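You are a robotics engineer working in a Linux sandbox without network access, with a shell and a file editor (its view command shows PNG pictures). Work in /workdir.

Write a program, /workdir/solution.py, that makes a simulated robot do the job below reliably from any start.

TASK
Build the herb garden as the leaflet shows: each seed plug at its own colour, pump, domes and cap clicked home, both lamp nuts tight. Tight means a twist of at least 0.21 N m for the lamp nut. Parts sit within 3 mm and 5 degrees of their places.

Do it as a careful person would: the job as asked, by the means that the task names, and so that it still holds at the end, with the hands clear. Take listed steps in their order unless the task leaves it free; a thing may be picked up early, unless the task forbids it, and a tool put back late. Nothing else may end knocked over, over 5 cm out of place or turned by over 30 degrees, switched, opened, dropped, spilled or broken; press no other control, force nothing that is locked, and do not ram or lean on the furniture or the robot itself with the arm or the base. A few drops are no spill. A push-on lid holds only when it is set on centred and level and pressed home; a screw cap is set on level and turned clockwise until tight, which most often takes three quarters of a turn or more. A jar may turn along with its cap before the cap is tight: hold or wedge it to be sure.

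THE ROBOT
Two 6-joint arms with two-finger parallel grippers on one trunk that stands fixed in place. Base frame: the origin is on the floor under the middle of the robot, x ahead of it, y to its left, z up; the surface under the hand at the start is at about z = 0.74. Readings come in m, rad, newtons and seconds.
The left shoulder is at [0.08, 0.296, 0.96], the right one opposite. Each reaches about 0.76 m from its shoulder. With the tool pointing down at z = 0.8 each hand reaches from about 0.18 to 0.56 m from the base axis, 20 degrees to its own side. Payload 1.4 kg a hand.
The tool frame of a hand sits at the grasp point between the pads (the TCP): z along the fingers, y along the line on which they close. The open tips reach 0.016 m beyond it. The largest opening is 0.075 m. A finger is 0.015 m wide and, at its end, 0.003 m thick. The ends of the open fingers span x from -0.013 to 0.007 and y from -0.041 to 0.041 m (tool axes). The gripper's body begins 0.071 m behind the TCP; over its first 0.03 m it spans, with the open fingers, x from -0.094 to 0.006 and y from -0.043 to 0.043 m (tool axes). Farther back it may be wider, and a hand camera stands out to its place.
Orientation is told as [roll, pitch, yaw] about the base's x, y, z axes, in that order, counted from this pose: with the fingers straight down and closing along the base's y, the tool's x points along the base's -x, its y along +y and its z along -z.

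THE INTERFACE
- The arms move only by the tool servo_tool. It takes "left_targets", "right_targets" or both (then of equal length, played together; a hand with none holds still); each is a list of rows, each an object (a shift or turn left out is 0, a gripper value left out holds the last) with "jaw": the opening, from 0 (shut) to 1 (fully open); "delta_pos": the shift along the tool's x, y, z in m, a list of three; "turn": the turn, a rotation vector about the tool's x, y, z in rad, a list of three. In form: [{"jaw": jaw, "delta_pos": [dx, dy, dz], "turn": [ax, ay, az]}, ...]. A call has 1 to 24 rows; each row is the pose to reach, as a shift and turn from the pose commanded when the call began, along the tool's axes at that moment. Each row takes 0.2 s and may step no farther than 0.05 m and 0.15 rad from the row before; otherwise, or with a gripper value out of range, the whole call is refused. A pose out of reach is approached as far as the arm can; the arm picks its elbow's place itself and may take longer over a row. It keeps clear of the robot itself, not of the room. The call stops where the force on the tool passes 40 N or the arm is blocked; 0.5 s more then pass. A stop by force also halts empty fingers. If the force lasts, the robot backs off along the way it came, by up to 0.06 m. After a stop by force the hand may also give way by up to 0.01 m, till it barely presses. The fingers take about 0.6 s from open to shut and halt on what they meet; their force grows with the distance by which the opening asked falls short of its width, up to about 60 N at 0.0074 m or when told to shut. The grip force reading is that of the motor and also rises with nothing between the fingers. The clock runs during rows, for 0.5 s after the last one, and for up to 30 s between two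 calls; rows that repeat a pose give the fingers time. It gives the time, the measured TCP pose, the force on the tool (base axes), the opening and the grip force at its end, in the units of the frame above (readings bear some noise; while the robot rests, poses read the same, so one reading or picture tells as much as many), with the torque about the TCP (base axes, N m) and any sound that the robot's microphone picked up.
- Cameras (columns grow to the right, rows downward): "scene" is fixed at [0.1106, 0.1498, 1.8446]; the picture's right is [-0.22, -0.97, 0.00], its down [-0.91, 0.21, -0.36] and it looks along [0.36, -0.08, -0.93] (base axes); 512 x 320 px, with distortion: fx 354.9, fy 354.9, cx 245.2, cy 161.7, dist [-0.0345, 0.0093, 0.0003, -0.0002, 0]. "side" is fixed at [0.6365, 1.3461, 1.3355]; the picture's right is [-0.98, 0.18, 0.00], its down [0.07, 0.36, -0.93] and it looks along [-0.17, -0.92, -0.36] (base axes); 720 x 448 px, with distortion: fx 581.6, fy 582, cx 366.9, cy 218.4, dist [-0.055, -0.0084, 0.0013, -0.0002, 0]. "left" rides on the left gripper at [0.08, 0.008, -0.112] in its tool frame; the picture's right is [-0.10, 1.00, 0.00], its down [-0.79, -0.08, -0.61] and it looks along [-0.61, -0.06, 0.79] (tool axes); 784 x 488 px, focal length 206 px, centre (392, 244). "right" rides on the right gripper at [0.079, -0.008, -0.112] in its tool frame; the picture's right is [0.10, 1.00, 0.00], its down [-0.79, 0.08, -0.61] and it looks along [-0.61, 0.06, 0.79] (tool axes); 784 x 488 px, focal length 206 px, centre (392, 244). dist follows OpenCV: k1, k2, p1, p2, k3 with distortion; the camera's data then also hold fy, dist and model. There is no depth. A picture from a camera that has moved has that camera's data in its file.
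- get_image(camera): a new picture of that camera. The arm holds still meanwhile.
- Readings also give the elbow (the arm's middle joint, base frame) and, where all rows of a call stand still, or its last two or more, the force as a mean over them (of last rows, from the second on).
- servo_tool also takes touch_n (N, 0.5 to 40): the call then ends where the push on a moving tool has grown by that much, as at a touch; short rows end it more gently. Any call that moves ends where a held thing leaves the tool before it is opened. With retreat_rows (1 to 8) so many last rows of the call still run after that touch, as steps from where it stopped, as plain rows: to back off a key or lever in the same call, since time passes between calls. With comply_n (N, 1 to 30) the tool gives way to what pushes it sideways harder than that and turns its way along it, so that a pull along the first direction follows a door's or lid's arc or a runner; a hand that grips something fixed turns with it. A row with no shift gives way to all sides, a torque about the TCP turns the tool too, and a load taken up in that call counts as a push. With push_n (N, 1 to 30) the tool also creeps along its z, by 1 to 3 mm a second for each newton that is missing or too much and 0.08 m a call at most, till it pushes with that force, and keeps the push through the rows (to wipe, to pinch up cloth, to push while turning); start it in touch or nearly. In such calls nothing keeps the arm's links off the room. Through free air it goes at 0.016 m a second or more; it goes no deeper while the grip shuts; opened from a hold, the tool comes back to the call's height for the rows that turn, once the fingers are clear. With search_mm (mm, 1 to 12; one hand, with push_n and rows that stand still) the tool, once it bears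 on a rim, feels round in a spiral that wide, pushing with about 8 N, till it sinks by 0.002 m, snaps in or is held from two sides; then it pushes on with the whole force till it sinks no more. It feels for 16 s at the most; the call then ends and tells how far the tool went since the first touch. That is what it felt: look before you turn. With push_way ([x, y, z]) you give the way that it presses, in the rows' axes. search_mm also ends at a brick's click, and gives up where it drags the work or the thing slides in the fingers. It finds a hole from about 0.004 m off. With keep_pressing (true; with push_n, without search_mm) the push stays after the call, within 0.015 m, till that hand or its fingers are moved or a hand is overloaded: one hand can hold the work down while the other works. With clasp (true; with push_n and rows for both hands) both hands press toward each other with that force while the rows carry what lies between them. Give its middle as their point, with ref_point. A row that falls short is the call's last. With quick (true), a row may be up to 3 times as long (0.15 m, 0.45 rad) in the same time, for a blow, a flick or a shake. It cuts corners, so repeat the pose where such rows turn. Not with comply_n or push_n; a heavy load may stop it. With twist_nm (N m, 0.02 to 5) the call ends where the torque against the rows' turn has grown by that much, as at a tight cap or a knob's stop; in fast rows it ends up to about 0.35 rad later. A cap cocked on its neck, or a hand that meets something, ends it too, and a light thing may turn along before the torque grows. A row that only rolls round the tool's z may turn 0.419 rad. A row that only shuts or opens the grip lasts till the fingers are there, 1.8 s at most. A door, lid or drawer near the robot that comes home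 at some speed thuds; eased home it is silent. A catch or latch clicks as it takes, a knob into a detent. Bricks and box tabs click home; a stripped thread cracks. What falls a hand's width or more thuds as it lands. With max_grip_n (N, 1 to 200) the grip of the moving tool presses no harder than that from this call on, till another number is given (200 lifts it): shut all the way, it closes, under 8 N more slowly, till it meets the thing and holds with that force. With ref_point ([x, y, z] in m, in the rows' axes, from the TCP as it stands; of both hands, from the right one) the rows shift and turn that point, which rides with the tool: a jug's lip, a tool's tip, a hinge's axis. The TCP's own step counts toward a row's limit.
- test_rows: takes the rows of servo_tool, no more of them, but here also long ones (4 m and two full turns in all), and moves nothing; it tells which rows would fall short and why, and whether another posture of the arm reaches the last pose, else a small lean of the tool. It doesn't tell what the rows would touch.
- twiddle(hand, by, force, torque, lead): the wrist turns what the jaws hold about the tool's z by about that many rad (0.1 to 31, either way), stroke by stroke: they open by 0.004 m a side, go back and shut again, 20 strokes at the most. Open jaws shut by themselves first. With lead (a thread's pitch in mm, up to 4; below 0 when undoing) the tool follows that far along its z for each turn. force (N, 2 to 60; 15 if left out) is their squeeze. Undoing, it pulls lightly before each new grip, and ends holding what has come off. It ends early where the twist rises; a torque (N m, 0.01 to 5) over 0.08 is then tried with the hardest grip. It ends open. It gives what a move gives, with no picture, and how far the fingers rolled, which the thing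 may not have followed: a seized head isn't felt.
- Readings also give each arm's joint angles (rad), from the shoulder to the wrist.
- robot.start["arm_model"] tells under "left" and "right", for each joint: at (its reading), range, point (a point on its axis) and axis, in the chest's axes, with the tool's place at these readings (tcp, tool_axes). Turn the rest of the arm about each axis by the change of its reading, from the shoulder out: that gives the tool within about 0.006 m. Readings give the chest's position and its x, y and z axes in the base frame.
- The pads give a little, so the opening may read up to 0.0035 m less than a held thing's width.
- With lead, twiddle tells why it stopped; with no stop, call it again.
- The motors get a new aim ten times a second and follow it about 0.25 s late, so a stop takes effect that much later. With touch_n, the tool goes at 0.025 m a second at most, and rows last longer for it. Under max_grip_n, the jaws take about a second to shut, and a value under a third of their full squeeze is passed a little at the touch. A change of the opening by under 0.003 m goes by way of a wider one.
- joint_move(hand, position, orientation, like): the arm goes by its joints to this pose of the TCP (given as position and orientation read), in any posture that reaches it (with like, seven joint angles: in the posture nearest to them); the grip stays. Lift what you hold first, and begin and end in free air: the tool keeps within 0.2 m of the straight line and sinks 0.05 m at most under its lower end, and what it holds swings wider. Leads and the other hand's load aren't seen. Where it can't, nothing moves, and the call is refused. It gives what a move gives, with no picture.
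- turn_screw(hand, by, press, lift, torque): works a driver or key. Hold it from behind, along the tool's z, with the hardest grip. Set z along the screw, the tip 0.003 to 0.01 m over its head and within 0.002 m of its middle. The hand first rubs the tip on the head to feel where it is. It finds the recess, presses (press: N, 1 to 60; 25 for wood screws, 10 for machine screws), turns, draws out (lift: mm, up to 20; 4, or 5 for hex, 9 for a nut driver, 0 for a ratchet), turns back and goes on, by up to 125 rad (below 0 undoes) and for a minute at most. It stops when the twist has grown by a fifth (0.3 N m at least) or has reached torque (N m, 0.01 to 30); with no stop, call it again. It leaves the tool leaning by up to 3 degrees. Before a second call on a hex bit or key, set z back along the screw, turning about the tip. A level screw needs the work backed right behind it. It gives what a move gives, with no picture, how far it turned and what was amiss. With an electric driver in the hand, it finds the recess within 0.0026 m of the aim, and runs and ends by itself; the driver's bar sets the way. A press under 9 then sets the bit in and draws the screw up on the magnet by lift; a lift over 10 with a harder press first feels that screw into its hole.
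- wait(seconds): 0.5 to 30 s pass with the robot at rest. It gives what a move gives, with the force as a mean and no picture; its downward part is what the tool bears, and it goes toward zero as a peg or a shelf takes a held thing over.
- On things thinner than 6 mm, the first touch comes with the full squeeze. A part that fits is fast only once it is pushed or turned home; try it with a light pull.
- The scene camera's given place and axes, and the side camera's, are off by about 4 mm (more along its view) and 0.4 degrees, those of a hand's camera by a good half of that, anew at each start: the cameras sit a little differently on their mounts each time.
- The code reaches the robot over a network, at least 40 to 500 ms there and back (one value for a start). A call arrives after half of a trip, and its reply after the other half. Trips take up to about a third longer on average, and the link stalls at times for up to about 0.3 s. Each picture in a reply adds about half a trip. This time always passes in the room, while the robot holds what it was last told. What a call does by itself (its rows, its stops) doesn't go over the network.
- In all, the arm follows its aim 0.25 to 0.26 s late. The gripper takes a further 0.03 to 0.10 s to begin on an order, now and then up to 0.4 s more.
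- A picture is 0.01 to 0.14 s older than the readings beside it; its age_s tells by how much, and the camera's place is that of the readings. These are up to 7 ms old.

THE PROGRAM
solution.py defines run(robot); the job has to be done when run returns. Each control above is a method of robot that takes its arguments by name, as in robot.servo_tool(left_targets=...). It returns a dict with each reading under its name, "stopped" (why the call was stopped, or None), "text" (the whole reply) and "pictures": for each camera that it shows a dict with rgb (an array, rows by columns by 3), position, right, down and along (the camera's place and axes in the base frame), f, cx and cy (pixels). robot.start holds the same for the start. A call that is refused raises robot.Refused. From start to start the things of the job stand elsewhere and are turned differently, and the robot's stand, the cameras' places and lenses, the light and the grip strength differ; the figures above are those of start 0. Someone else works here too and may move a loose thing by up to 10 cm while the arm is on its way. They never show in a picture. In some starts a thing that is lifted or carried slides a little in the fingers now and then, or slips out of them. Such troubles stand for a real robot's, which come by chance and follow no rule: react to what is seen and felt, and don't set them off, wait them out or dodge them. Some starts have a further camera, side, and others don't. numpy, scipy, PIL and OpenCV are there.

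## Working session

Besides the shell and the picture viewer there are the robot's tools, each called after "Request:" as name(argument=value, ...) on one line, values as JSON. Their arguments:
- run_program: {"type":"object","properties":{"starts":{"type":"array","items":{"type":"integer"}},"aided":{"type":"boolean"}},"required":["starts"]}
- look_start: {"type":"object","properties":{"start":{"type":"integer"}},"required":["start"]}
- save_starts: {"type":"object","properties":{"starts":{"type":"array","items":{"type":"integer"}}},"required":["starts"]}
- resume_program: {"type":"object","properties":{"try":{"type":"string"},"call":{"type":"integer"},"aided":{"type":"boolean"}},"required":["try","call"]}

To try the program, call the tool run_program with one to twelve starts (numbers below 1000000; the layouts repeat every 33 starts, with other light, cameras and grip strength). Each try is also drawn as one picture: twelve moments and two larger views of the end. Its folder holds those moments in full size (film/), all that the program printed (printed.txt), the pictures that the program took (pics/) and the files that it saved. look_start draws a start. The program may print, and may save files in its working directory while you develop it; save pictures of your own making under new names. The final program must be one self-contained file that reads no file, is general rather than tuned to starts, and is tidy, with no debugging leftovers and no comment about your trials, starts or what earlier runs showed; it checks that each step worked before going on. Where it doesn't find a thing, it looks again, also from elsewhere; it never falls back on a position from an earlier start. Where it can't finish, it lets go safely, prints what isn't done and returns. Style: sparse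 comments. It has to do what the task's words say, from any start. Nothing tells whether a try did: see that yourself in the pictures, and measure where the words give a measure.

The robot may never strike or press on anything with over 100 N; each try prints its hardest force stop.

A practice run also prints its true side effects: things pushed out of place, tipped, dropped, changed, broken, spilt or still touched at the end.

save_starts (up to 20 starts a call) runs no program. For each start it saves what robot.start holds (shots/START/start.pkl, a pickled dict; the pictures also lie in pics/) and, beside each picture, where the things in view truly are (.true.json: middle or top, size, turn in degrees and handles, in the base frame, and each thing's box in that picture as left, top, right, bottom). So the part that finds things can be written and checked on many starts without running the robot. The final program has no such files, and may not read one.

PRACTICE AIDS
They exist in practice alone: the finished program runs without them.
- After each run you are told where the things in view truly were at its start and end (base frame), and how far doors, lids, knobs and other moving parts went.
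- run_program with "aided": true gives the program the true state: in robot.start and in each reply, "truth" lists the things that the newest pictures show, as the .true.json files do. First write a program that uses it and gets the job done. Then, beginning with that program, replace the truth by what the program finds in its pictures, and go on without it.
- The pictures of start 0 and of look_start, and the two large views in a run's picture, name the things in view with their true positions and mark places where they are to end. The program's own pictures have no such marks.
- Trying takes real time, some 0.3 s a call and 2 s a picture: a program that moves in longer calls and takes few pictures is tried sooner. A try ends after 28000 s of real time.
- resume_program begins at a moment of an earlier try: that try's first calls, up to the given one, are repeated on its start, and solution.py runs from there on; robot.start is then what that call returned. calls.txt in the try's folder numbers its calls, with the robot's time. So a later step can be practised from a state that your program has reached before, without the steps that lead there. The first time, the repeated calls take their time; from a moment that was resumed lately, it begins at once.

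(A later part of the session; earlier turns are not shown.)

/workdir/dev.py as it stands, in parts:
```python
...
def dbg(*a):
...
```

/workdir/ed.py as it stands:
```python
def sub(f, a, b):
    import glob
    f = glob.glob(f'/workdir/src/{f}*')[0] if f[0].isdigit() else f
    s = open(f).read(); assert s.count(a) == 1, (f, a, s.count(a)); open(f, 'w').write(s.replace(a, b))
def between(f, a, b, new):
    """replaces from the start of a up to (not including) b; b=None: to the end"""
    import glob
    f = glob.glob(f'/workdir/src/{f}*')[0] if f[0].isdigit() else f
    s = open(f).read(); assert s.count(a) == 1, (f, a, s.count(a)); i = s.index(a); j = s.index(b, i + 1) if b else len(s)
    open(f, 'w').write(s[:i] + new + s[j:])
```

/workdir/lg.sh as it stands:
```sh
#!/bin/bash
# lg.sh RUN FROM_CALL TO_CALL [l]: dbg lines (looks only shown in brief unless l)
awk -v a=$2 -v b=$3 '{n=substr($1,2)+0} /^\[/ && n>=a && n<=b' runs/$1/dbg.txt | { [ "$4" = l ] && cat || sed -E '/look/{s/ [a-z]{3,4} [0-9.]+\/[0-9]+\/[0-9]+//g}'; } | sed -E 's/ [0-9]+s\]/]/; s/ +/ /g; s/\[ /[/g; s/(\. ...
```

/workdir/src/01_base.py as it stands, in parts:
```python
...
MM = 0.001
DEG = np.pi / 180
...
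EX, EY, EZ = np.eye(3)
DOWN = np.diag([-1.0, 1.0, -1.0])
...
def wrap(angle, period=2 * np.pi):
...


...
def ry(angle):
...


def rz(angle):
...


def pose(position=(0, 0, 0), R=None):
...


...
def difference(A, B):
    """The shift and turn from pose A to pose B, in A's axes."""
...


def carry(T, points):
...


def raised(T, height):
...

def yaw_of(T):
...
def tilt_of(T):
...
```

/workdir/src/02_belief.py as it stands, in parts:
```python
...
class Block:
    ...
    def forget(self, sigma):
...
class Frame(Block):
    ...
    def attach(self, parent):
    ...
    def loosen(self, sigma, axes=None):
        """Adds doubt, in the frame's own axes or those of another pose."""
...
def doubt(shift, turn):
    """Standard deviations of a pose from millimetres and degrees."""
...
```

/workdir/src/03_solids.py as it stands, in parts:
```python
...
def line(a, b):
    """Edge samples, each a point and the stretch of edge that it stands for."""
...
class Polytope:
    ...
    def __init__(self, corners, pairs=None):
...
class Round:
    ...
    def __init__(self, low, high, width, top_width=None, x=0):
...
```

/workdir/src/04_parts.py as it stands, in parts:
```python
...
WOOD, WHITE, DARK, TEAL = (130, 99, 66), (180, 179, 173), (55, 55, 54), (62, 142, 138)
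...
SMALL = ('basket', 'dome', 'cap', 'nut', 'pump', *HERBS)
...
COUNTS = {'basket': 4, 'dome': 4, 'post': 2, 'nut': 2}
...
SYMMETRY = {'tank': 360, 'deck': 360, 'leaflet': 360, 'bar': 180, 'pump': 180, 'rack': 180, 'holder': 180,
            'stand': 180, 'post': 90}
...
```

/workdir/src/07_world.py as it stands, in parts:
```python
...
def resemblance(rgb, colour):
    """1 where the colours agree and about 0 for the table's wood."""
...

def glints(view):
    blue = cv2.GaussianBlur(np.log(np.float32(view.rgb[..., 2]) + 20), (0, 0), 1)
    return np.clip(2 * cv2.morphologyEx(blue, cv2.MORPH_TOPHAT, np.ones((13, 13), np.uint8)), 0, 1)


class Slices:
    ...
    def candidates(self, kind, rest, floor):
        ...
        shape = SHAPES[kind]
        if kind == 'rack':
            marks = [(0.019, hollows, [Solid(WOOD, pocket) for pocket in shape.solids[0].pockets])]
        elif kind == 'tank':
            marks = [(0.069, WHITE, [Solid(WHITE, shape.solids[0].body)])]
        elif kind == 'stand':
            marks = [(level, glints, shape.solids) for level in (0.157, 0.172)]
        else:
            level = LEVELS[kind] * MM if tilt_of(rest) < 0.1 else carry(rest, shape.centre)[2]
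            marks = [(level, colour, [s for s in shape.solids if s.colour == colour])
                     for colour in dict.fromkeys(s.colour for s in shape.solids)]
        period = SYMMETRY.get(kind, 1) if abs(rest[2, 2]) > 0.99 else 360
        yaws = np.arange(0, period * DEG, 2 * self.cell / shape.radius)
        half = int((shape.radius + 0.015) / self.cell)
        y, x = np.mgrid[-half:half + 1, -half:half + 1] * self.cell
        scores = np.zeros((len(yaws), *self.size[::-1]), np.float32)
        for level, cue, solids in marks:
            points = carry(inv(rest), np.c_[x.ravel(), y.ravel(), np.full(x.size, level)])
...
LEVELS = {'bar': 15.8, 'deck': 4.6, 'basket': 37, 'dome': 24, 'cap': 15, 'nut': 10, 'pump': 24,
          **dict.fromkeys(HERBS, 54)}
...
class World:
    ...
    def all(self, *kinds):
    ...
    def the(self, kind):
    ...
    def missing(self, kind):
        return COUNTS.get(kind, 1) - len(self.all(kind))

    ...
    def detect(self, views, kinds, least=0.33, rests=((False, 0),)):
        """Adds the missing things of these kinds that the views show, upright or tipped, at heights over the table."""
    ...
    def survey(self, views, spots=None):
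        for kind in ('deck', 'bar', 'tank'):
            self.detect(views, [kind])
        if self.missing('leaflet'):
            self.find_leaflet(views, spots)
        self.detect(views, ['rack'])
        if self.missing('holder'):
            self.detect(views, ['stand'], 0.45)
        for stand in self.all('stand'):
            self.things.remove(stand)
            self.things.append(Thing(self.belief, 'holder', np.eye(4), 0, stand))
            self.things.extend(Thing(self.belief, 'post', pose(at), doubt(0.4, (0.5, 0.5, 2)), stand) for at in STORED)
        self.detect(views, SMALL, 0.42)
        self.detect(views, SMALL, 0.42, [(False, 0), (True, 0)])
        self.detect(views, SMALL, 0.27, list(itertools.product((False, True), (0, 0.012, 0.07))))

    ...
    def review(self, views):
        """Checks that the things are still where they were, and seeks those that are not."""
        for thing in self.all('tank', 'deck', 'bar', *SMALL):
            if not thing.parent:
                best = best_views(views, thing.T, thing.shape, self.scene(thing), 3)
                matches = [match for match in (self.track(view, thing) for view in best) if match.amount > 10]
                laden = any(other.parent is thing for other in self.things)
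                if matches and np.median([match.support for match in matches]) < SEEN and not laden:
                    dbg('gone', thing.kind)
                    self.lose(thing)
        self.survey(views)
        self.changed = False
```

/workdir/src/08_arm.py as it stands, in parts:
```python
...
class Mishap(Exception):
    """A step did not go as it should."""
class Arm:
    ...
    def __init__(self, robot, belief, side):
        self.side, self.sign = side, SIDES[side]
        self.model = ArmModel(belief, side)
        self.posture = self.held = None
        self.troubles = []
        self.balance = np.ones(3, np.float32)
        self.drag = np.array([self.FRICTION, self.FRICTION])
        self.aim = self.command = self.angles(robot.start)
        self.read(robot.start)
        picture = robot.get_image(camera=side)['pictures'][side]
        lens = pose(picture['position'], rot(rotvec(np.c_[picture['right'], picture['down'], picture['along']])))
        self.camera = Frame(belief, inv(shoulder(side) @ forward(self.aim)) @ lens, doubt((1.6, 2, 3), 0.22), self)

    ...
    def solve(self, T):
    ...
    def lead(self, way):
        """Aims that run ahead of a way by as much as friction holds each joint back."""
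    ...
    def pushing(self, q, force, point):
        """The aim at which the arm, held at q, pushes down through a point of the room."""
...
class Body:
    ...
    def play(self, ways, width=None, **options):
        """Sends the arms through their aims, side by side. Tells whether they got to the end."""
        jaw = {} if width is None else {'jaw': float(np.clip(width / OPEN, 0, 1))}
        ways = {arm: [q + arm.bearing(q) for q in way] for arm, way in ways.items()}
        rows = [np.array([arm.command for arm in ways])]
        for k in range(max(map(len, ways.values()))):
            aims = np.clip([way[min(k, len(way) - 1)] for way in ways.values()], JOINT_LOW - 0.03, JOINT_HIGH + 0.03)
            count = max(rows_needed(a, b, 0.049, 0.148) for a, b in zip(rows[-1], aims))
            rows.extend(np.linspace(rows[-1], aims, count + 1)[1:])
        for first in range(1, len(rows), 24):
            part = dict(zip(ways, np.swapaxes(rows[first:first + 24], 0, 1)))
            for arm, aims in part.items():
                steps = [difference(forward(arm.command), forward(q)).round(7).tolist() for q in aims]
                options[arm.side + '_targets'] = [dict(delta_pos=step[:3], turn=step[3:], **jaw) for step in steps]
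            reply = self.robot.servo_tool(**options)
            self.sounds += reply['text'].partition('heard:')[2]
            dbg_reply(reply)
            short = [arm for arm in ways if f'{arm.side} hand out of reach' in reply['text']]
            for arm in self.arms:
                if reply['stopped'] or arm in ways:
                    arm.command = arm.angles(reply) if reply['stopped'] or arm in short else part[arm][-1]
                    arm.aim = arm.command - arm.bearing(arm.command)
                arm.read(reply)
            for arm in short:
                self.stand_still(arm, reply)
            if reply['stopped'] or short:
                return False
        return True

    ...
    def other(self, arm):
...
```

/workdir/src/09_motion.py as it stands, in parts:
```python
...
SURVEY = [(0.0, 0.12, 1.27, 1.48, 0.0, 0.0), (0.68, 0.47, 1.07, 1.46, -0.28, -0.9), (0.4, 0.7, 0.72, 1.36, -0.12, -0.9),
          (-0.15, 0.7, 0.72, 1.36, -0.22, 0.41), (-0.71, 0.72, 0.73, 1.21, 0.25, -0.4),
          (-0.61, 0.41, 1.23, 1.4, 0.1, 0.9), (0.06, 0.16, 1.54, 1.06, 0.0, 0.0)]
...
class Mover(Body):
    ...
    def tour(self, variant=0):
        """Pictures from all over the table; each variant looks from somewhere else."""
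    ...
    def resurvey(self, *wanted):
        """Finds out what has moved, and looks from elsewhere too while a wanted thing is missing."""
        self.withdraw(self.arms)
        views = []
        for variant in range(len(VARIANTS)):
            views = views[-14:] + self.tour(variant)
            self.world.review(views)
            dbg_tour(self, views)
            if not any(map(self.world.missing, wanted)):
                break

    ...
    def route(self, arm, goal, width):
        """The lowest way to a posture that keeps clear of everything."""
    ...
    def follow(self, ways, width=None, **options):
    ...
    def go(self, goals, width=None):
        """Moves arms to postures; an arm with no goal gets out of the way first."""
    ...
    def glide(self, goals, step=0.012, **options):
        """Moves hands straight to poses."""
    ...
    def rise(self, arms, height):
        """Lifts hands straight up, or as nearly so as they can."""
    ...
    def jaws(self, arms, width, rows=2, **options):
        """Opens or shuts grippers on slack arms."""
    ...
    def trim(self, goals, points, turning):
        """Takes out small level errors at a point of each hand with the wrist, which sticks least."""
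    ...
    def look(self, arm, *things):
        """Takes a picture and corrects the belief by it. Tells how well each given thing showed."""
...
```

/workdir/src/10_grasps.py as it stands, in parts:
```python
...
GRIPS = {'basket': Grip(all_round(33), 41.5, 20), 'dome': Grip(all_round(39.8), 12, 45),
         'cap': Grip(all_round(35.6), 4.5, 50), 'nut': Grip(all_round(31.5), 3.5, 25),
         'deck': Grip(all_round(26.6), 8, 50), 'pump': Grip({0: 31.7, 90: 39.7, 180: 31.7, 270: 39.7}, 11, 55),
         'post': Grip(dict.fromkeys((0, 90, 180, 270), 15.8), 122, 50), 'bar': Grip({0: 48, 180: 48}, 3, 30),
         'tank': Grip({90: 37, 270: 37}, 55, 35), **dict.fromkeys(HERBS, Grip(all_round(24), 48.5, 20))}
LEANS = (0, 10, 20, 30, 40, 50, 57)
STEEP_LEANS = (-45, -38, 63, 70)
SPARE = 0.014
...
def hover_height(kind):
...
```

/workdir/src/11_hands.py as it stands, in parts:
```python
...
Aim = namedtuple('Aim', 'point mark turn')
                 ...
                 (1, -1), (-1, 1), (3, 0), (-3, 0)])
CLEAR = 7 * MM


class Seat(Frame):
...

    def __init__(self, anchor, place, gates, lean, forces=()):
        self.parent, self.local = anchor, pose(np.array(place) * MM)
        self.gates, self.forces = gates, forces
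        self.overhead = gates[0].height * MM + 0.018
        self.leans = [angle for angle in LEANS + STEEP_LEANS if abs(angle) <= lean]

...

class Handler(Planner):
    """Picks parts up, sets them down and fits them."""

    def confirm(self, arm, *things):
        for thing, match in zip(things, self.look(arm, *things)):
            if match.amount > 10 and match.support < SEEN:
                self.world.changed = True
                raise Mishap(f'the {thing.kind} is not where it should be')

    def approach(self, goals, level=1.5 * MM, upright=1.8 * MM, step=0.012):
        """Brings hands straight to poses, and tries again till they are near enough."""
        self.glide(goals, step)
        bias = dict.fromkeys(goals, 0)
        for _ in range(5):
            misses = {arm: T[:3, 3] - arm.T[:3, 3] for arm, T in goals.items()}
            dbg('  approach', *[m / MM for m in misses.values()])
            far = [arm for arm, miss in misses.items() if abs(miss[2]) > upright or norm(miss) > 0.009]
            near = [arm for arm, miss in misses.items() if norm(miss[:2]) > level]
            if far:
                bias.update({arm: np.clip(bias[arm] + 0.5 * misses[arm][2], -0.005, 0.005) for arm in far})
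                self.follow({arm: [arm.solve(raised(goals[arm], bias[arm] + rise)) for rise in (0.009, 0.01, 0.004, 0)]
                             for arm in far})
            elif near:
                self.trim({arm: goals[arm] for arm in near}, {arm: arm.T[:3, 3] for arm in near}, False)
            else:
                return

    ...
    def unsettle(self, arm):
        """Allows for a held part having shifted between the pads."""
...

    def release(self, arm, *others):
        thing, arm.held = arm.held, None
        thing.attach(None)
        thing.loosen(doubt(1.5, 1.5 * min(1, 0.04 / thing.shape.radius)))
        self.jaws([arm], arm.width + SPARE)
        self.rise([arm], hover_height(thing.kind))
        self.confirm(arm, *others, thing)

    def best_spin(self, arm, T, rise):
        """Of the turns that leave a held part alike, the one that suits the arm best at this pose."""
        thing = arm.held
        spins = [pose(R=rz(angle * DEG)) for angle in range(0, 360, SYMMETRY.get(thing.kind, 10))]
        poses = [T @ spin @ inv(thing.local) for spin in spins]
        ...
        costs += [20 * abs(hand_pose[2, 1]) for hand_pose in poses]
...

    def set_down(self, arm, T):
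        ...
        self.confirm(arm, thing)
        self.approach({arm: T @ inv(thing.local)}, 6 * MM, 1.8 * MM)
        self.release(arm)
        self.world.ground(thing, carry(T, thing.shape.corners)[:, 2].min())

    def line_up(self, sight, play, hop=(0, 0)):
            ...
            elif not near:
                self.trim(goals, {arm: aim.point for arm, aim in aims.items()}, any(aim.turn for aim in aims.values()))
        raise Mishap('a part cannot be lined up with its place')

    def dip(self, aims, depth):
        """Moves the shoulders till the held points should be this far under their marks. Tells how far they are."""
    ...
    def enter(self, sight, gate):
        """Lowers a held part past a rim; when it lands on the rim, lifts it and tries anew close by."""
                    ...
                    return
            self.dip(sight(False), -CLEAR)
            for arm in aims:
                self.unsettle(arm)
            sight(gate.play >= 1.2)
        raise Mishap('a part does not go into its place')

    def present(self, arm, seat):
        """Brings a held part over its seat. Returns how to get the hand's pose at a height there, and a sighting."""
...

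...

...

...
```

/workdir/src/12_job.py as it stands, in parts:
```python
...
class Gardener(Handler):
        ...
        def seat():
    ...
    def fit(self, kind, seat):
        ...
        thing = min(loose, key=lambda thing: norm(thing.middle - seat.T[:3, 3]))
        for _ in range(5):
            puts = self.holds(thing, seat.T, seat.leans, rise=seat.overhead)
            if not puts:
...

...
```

```bash
cd /workdir && cat > p_.py <<'E'
from ed import *
sub('07', "return COUNTS.get(kind, 1) - len(self.all(kind))", "return max(0, COUNTS.get(kind, 1) - len(self.all(kind)))")
sub('07', """        for thing in self.all('tank', 'deck', 'bar', *SMALL):
            if not thing.parent:""", """        for thing in self.all('tank', 'deck', 'bar', 'post', *SMALL):
            if thing.parent not in self.things:""")
sub('07', """        else:
            level = LEVELS""", """        elif kind == 'post':
            marks = [(0.008, strangeness, shape.solids) if tilt_of(rest) > 1 else (0.16, glints, shape.solids)]
        else:
            level = LEVELS""")
sub('07', "def glints(view):", "def strangeness(view):\n    return 1 - resemblance(view.rgb * view.arm.balance, WOOD)\n\n\ndef glints(view):")
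sub('07', """        self.detect(views, SMALL, 0.27,""", """        self.detect(views, ['post'], 0.45, [(True, 0), (False, 0)])
        self.detect(views, SMALL, 0.27,""")
sub('08', "        self.troubles = []\n", "        self.shut, self.troubles = False, []\n")
sub('08', "        rows = [np.array([arm.command for arm in ways])]\n", "        for arm in ways if jaw else ():\n            arm.shut = width == 0\n        rows = [np.array([arm.command for arm in ways])]\n")
sub('09', "            views = views[-14:] + self.tour(variant)\n", "            del views[:-2 * len(SURVEY)]\n            views += self.tour(variant)\n")

between('11', "    def __init__(self, anchor, place", "class Handler", '''    def __init__(self, anchor, place, gates, lean, force=0):
        self.parent, self.local = anchor, pose(np.array(place) * MM)
        self.gates, self.force = gates, force
        self.overhead = gates[0].height * MM + 0.02
        self.leans = [angle for angle in LEANS + STEEP_LEANS if abs(angle) <= lean]

    def bears(self, thing, above=3.2 * MM, tilt=7 * DEG):
        off = inv(self.T) @ thing.T
        x, y, z = carry(off, thing.shape.centre) - thing.shape.centre
        dbg('  in seat', np.array([x, y, z]) / MM, off[:2, 2] / DEG)
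        return np.hypot(x, y) < 3.2 * MM and z < above and tilt_of(off) < tilt * min(1, 0.05 / thing.shape.radius)


''')
sub('11', "CLEAR = 7 * MM\n", "CLEAR = 7 * MM\nCLICK = 16\n")
sub('11', """        for _ in range(5):
            misses = {arm: T[:3, 3]""", """        for attempt in range(5):
            misses = {arm: T[:3, 3]""")
sub('11', """            if far:
                bias.update""", """            if attempt and min(miss[2] for miss in misses.values()) < -6 * MM:
                return
            if far:
                bias.update""")
between('11', "    def release(self, arm, *others):", "    def best_spin", '''    def release(self, arm):
        thing, arm.held = arm.held, None
        thing.attach(None)
        thing.loosen(doubt(1.5, 1.5 * min(1, 0.04 / thing.shape.radius)))
        self.jaws([arm], arm.width + SPARE)
        self.rise([arm], hover_height(thing.kind))

    def landed_early(self, arm, height):
        """Pictures hardly show that a post has slid lengthwise in the grip; where it lands does."""
        if arm.held.kind == 'post':
            arm.held.local = inv(arm.T) @ raised(arm.held.T, -height)
            arm.held.loosen(doubt((1, 1, 1.5), 0))
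        raise Mishap(f'the {arm.held.kind} met something on its way down')

    def lower(self, arm, T, gap, *tolerances):
        """Brings a held part down to a gap over the pose in which it touches."""
        self.approach({arm: raised(T, gap) @ inv(arm.held.local)}, *tolerances)
        height = (arm.held.T - T)[2, 3]
        if height > gap + 5.5 * MM:
            self.landed_early(arm, height)

''')
sub('11', """        self.approach({arm: T @ inv(thing.local)}, 6 * MM, 1.8 * MM)
        self.release(arm)
""", """        self.lower(arm, T, 0, 6 * MM, 1.8 * MM)
        self.release(arm)
        self.confirm(arm, thing)
""")
sub('11', """                    return
            self.dip(sight(False), -CLEAR)
            for arm in aims:
""", """                    return
            if sunk < -4 * MM:
                self.landed_early(next(iter(aims)), -sunk)
            self.dip(sight(False), -CLEAR)
            for arm in aims:
""")
sub('11', """                self.trim(goals, {arm: aim.point for arm, aim in aims.items()}, any(aim.turn for aim in aims.values()))
""", """                turning = any(abs(aim.turn) * arm.held.shape.high[0] > play / 4 for arm, aim in aims.items())
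                self.trim(goals, {arm: aim.point for arm, aim in aims.items()}, turning)
""")
between('11', "    def present(self, arm, seat):", None, '''    def watch(self, arm, seat):
        """Brings a hand's camera to see a seat on the tank from that hand's side."""
        frame = pose(seat.T[:3, 3], rz(wrap(yaw_of(seat.T) + np.pi / 2, np.pi)))
        camera = pose((-0.03, 0.255 * arm.sign, 0.19), rz(-40 * DEG * arm.sign) @ ry(-45 * DEG) @ DOWN)
        self.follow({arm: self.route(arm, arm.solve(frame @ camera @ pose(-arm.camera.local[:3, 3])), 0)}, 0.01)

    def thread(self, arm, seat):
        """Brings a held part over its seat and down past the rims there. Returns its turn on the seat."""
        def sight(anew, height=0):
            if anew:
                self.confirm(arm, seat.parent, thing)
            if anew and thing.kind == 'post':
                self.unsettle(arm)
                self.look(self.other(arm), seat.parent, thing)
            turn = wrap(yaw_of(seat.T @ spin) - yaw_of(thing.T)) * (thing.kind in SYMMETRY)
            return {arm: Aim(thing.T[:3, 3], carry(seat.T, EZ * height), turn)}

        thing = arm.held
        spin = self.best_spin(arm, raised(seat.T, 3 * MM), seat.overhead)
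        self.go({arm: arm.solve(raised(seat.T @ spin, seat.overhead) @ inv(thing.local))})
        if thing.kind == 'post':
            self.watch(self.other(arm), seat)
        self.unsettle(arm)
        sight(True)
        self.sounds = ''
        for gate in seat.gates:
            self.lower(arm, raised(seat.T @ spin, gate.height * MM), CLEAR, 9 * MM, 4 * MM, 0.006)
            self.enter(functools.partial(sight, height=gate.height * MM), gate)
        return spin

    def press(self, arm, T, point, forces):
        """Goes straight to a pose and pushes down there through a point, harder each time till it clicks."""
        for force in forces:
            way = arm.line(T, 0.004)
            pushes = [arm.pushing(way[-1], force * share, point) for share in (0.25, 0.5, 0.75, 1, 1)]
            self.play({arm: arm.lead(way) + pushes})
            dbg('  pressed', force, difference(T, arm.T) / doubt(1, 1), self.sounds.strip())
            self.play({arm: [arm.q] * 2})
            if 'snap' in self.sounds:
                break
        self.world.the('tank').loosen(doubt((0.7, 0.7, 0), (0, 0, 0.2)))

    def tamp(self, arm, thing, seat):
        """Presses a part that has not clicked yet home with the fingertips."""
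        self.confirm(arm, seat.parent, thing)
        T = pose(seat.T[:3, 3], rz(yaw_of(thing.T)))
        holds = self.holds(thing, T, (10, 20), [arm], rise=0.04)
        if holds and seat.bears(thing, 9 * MM, 14 * DEG):
            top = max(solid.body.corners[:, 2].max() for solid in thing.shape.solids if solid.body.corners[:, 0].max() > 0.01)
            T = raised(T @ holds[0].G, top - GRIPS[thing.kind].tips * MM)
            self.approach({arm: raised(T, 0.016)}, 1.5 * MM, 3 * MM)
            self.jaws([arm], 0.016)
            self.press(arm, T, seat.T[:3, 3], (CLICK, 24, 32))
            self.rise([arm], 0.02)
        if 'snap' not in self.sounds:
            raise Mishap(f'the {thing.kind} did not click home')

    def insert(self, arm, seat):
        thing, spin = arm.held, self.thread(arm, seat)
        T = seat.T @ spin @ inv(thing.local)
        if seat.force:
            self.press(arm, T, seat.T[:3, 3], [seat.force])
        else:
            self.glide({arm: raised(T, MM)}, 0.004)
        dbg('  down', (thing.T - seat.T)[:3, 3] / MM)
        if thing.kind == 'deck':
            self.unsettle(arm)
            self.confirm(arm, seat.parent, thing)
        if thing.kind in ('deck', 'post') and not seat.bears(thing):
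            raise Mishap(f'the {thing.kind} does not go all the way down')
        self.release(arm)
        thing.parent, thing.local = seat.parent, seat.local @ spin
        thing.forget(0.7 * thing.shape.millimetre)
        thing.attach(None)
        if seat.force != CLICK:
            self.confirm(arm, seat.parent, thing)
            if not seat.bears(thing):
                raise Mishap(f'the {thing.kind} does not sit in its place')
        elif 'snap' not in self.sounds:
            self.tamp(arm, thing, seat)
''')
E
python p_.py && grep -h "in seat\|down \[" runs/022_start{70,72,37}/dbg.txt runs/021_start4/dbg.txt | sed -E 's/^\[[0-9]+ [0-9]+s\] +//; s/(\.[0-9])[0-9]+/\1/g; s/ +/ /g' | paste - - | head -30;  ./lg.sh 022_start37 233 277 | grep -v "approach\|line up\|excess" | head -30
```

```text
down [-0.8 -0.5 -0.9 ]	in seat [-0.1 -0.2 -0.1] [0.0 0.5]
in seat [-0.4 -0.1 -0.1] [-0.0 0.5]	down [ 4.5 -4.4 7.1]
in seat [ 2.6 3.9 -1.0] [-3.9 -5.9]	down [-0.2 -0.7 3.0]
in seat [-0.5 -0.6 0.1] [-0.4 -0.3]	down [-1.7 -0.1 2.4]
in seat [-1.5 -0.7 3.9] [ 2.3 -0.1]	down [0.5 0.7 1.0]
in seat [-0.3 -1.6 3.3] [-0.0 0.2]	down [-1.5 -0.1 -1.7]
in seat [-0.5 -1.1 1.4] [3.3 1.6]	down [-1.3 0.9 -1.9]
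in seat [0.3 0.3 0.5] [-0.2 -0.7]	down [-4.7 -0.8 -5.3]
in seat [-0.6 -0.5 -1.6] [-0.8 -0.8]	down [-0.8 1.6 -0.2 ]
in seat [-1.6 -0.3 0.2] [-0.2 0.2]	in seat [-1.3 -0.4 0.5] [-0.4 0.0 ]
down [1.0 0.4 0.2]	in seat [ 0.3 1.5 -1.1] [ 0.1 -0.0]
down [ 0.5 -1.5 1.8]	in seat [ 0.1 0.8 -0.3] [-0.2 -0.1]
down [-0.8 0.0 1.3]	in seat [-0.9 -1.8 1.1 ] [ 0.2 -0.2]
down [-0.9 -0.2 0.3]	in seat [-0.4 -1.6 2.0 ] [ 0.1 -0.9]
down [-3.5 -1.0 -1.6]	in seat [-0.6 0.0 0.2] [1.1 0.3]
down [-1.8 -2.6 -1.3]	in seat [ 0.6 -5.0 2.1] [-0.7 3.1]
down [-0.6 3.9 -2.9]	in seat [-0.7 -0.3 -1.7] [-0.7 -0.0]
down [-2.5 1.7 -1.8]	in seat [-0.2 -2.6 0.3] [0.1 0.3]
down [-0.5 -1.6 -1.6]	in seat [-0.0 -0.6 0.1] [ 0.0 -0.1]
[233] look r TANK 0.87/235/5 POST 0.90/123/1
[233] in seat [-0.06 -0.60 0.12] [0.04 -0.14]
[233] SAVED post 2
[233] end holds [10, 10]
[233] tilt 0.0
[233] tight route -0.00 25
[236] look l BAR 0.96/126/2
[237] look r BAR 0.99/212/2
[243] gripped bar [0.0, -0.39]
[245] look l POST 0.83/107/0 BAR 0.94/134/0
[246] look r POST 0.86/100/3 BAR 0.95/149/1
[248] look l POST 0.90/76/1 BAR 0.90/123/0
[249] look r POST 0.87/51/1 BAR 0.97/142/0
[252] look l POST 0.91/74/2 BAR 0.92/133/0
[253] look r POST 0.94/40/1 BAR 0.95/139/0
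[262] look l POST 0.91/74/1 BAR 0.92/133/0
[263] look r POST 0.95/52/1 BAR 0.95/139/0
[268] look l POST 0.91/73/2 BAR 0.92/132/0
[269] look r POST 0.95/54/1 BAR 0.95/139/0
[270] sunk 6.0
[272] look l POST 0.86/52/10 BAR 0.92/128/0
[273] look r POST 0.89/60/0 BAR 0.96/133/0
[276] look l BAR 0.94/178/3
[277] look r BAR 0.93/172/1
[277] bar [0.4 0.89 0.19 -0.30 0.31 0.17]
[277] SAVED lamp bar
```

```bash
cd /workdir && ls && wc -l src/*
```

```text
build.py
cache
dev.py
devpickle.py
ed.py
ent.py
exp
geo.py
jt.py
lg.sh
mont.py
off.py
p_.py
pics
q_.py
runs
see.py
shots
solution.py
src
start0
tk.py
tr.py
v
   170 src/01_base.py
   176 src/02_belief.py
   124 src/03_solids.py
    99 src/04_parts.py
   200 src/05_view.py
    89 src/06_calib.py
   300 src/07_world.py
   187 src/08_arm.py
   177 src/09_motion.py
   135 src/10_grasps.py
   272 src/11_hands.py
   283 src/12_job.py
  2212 total
```

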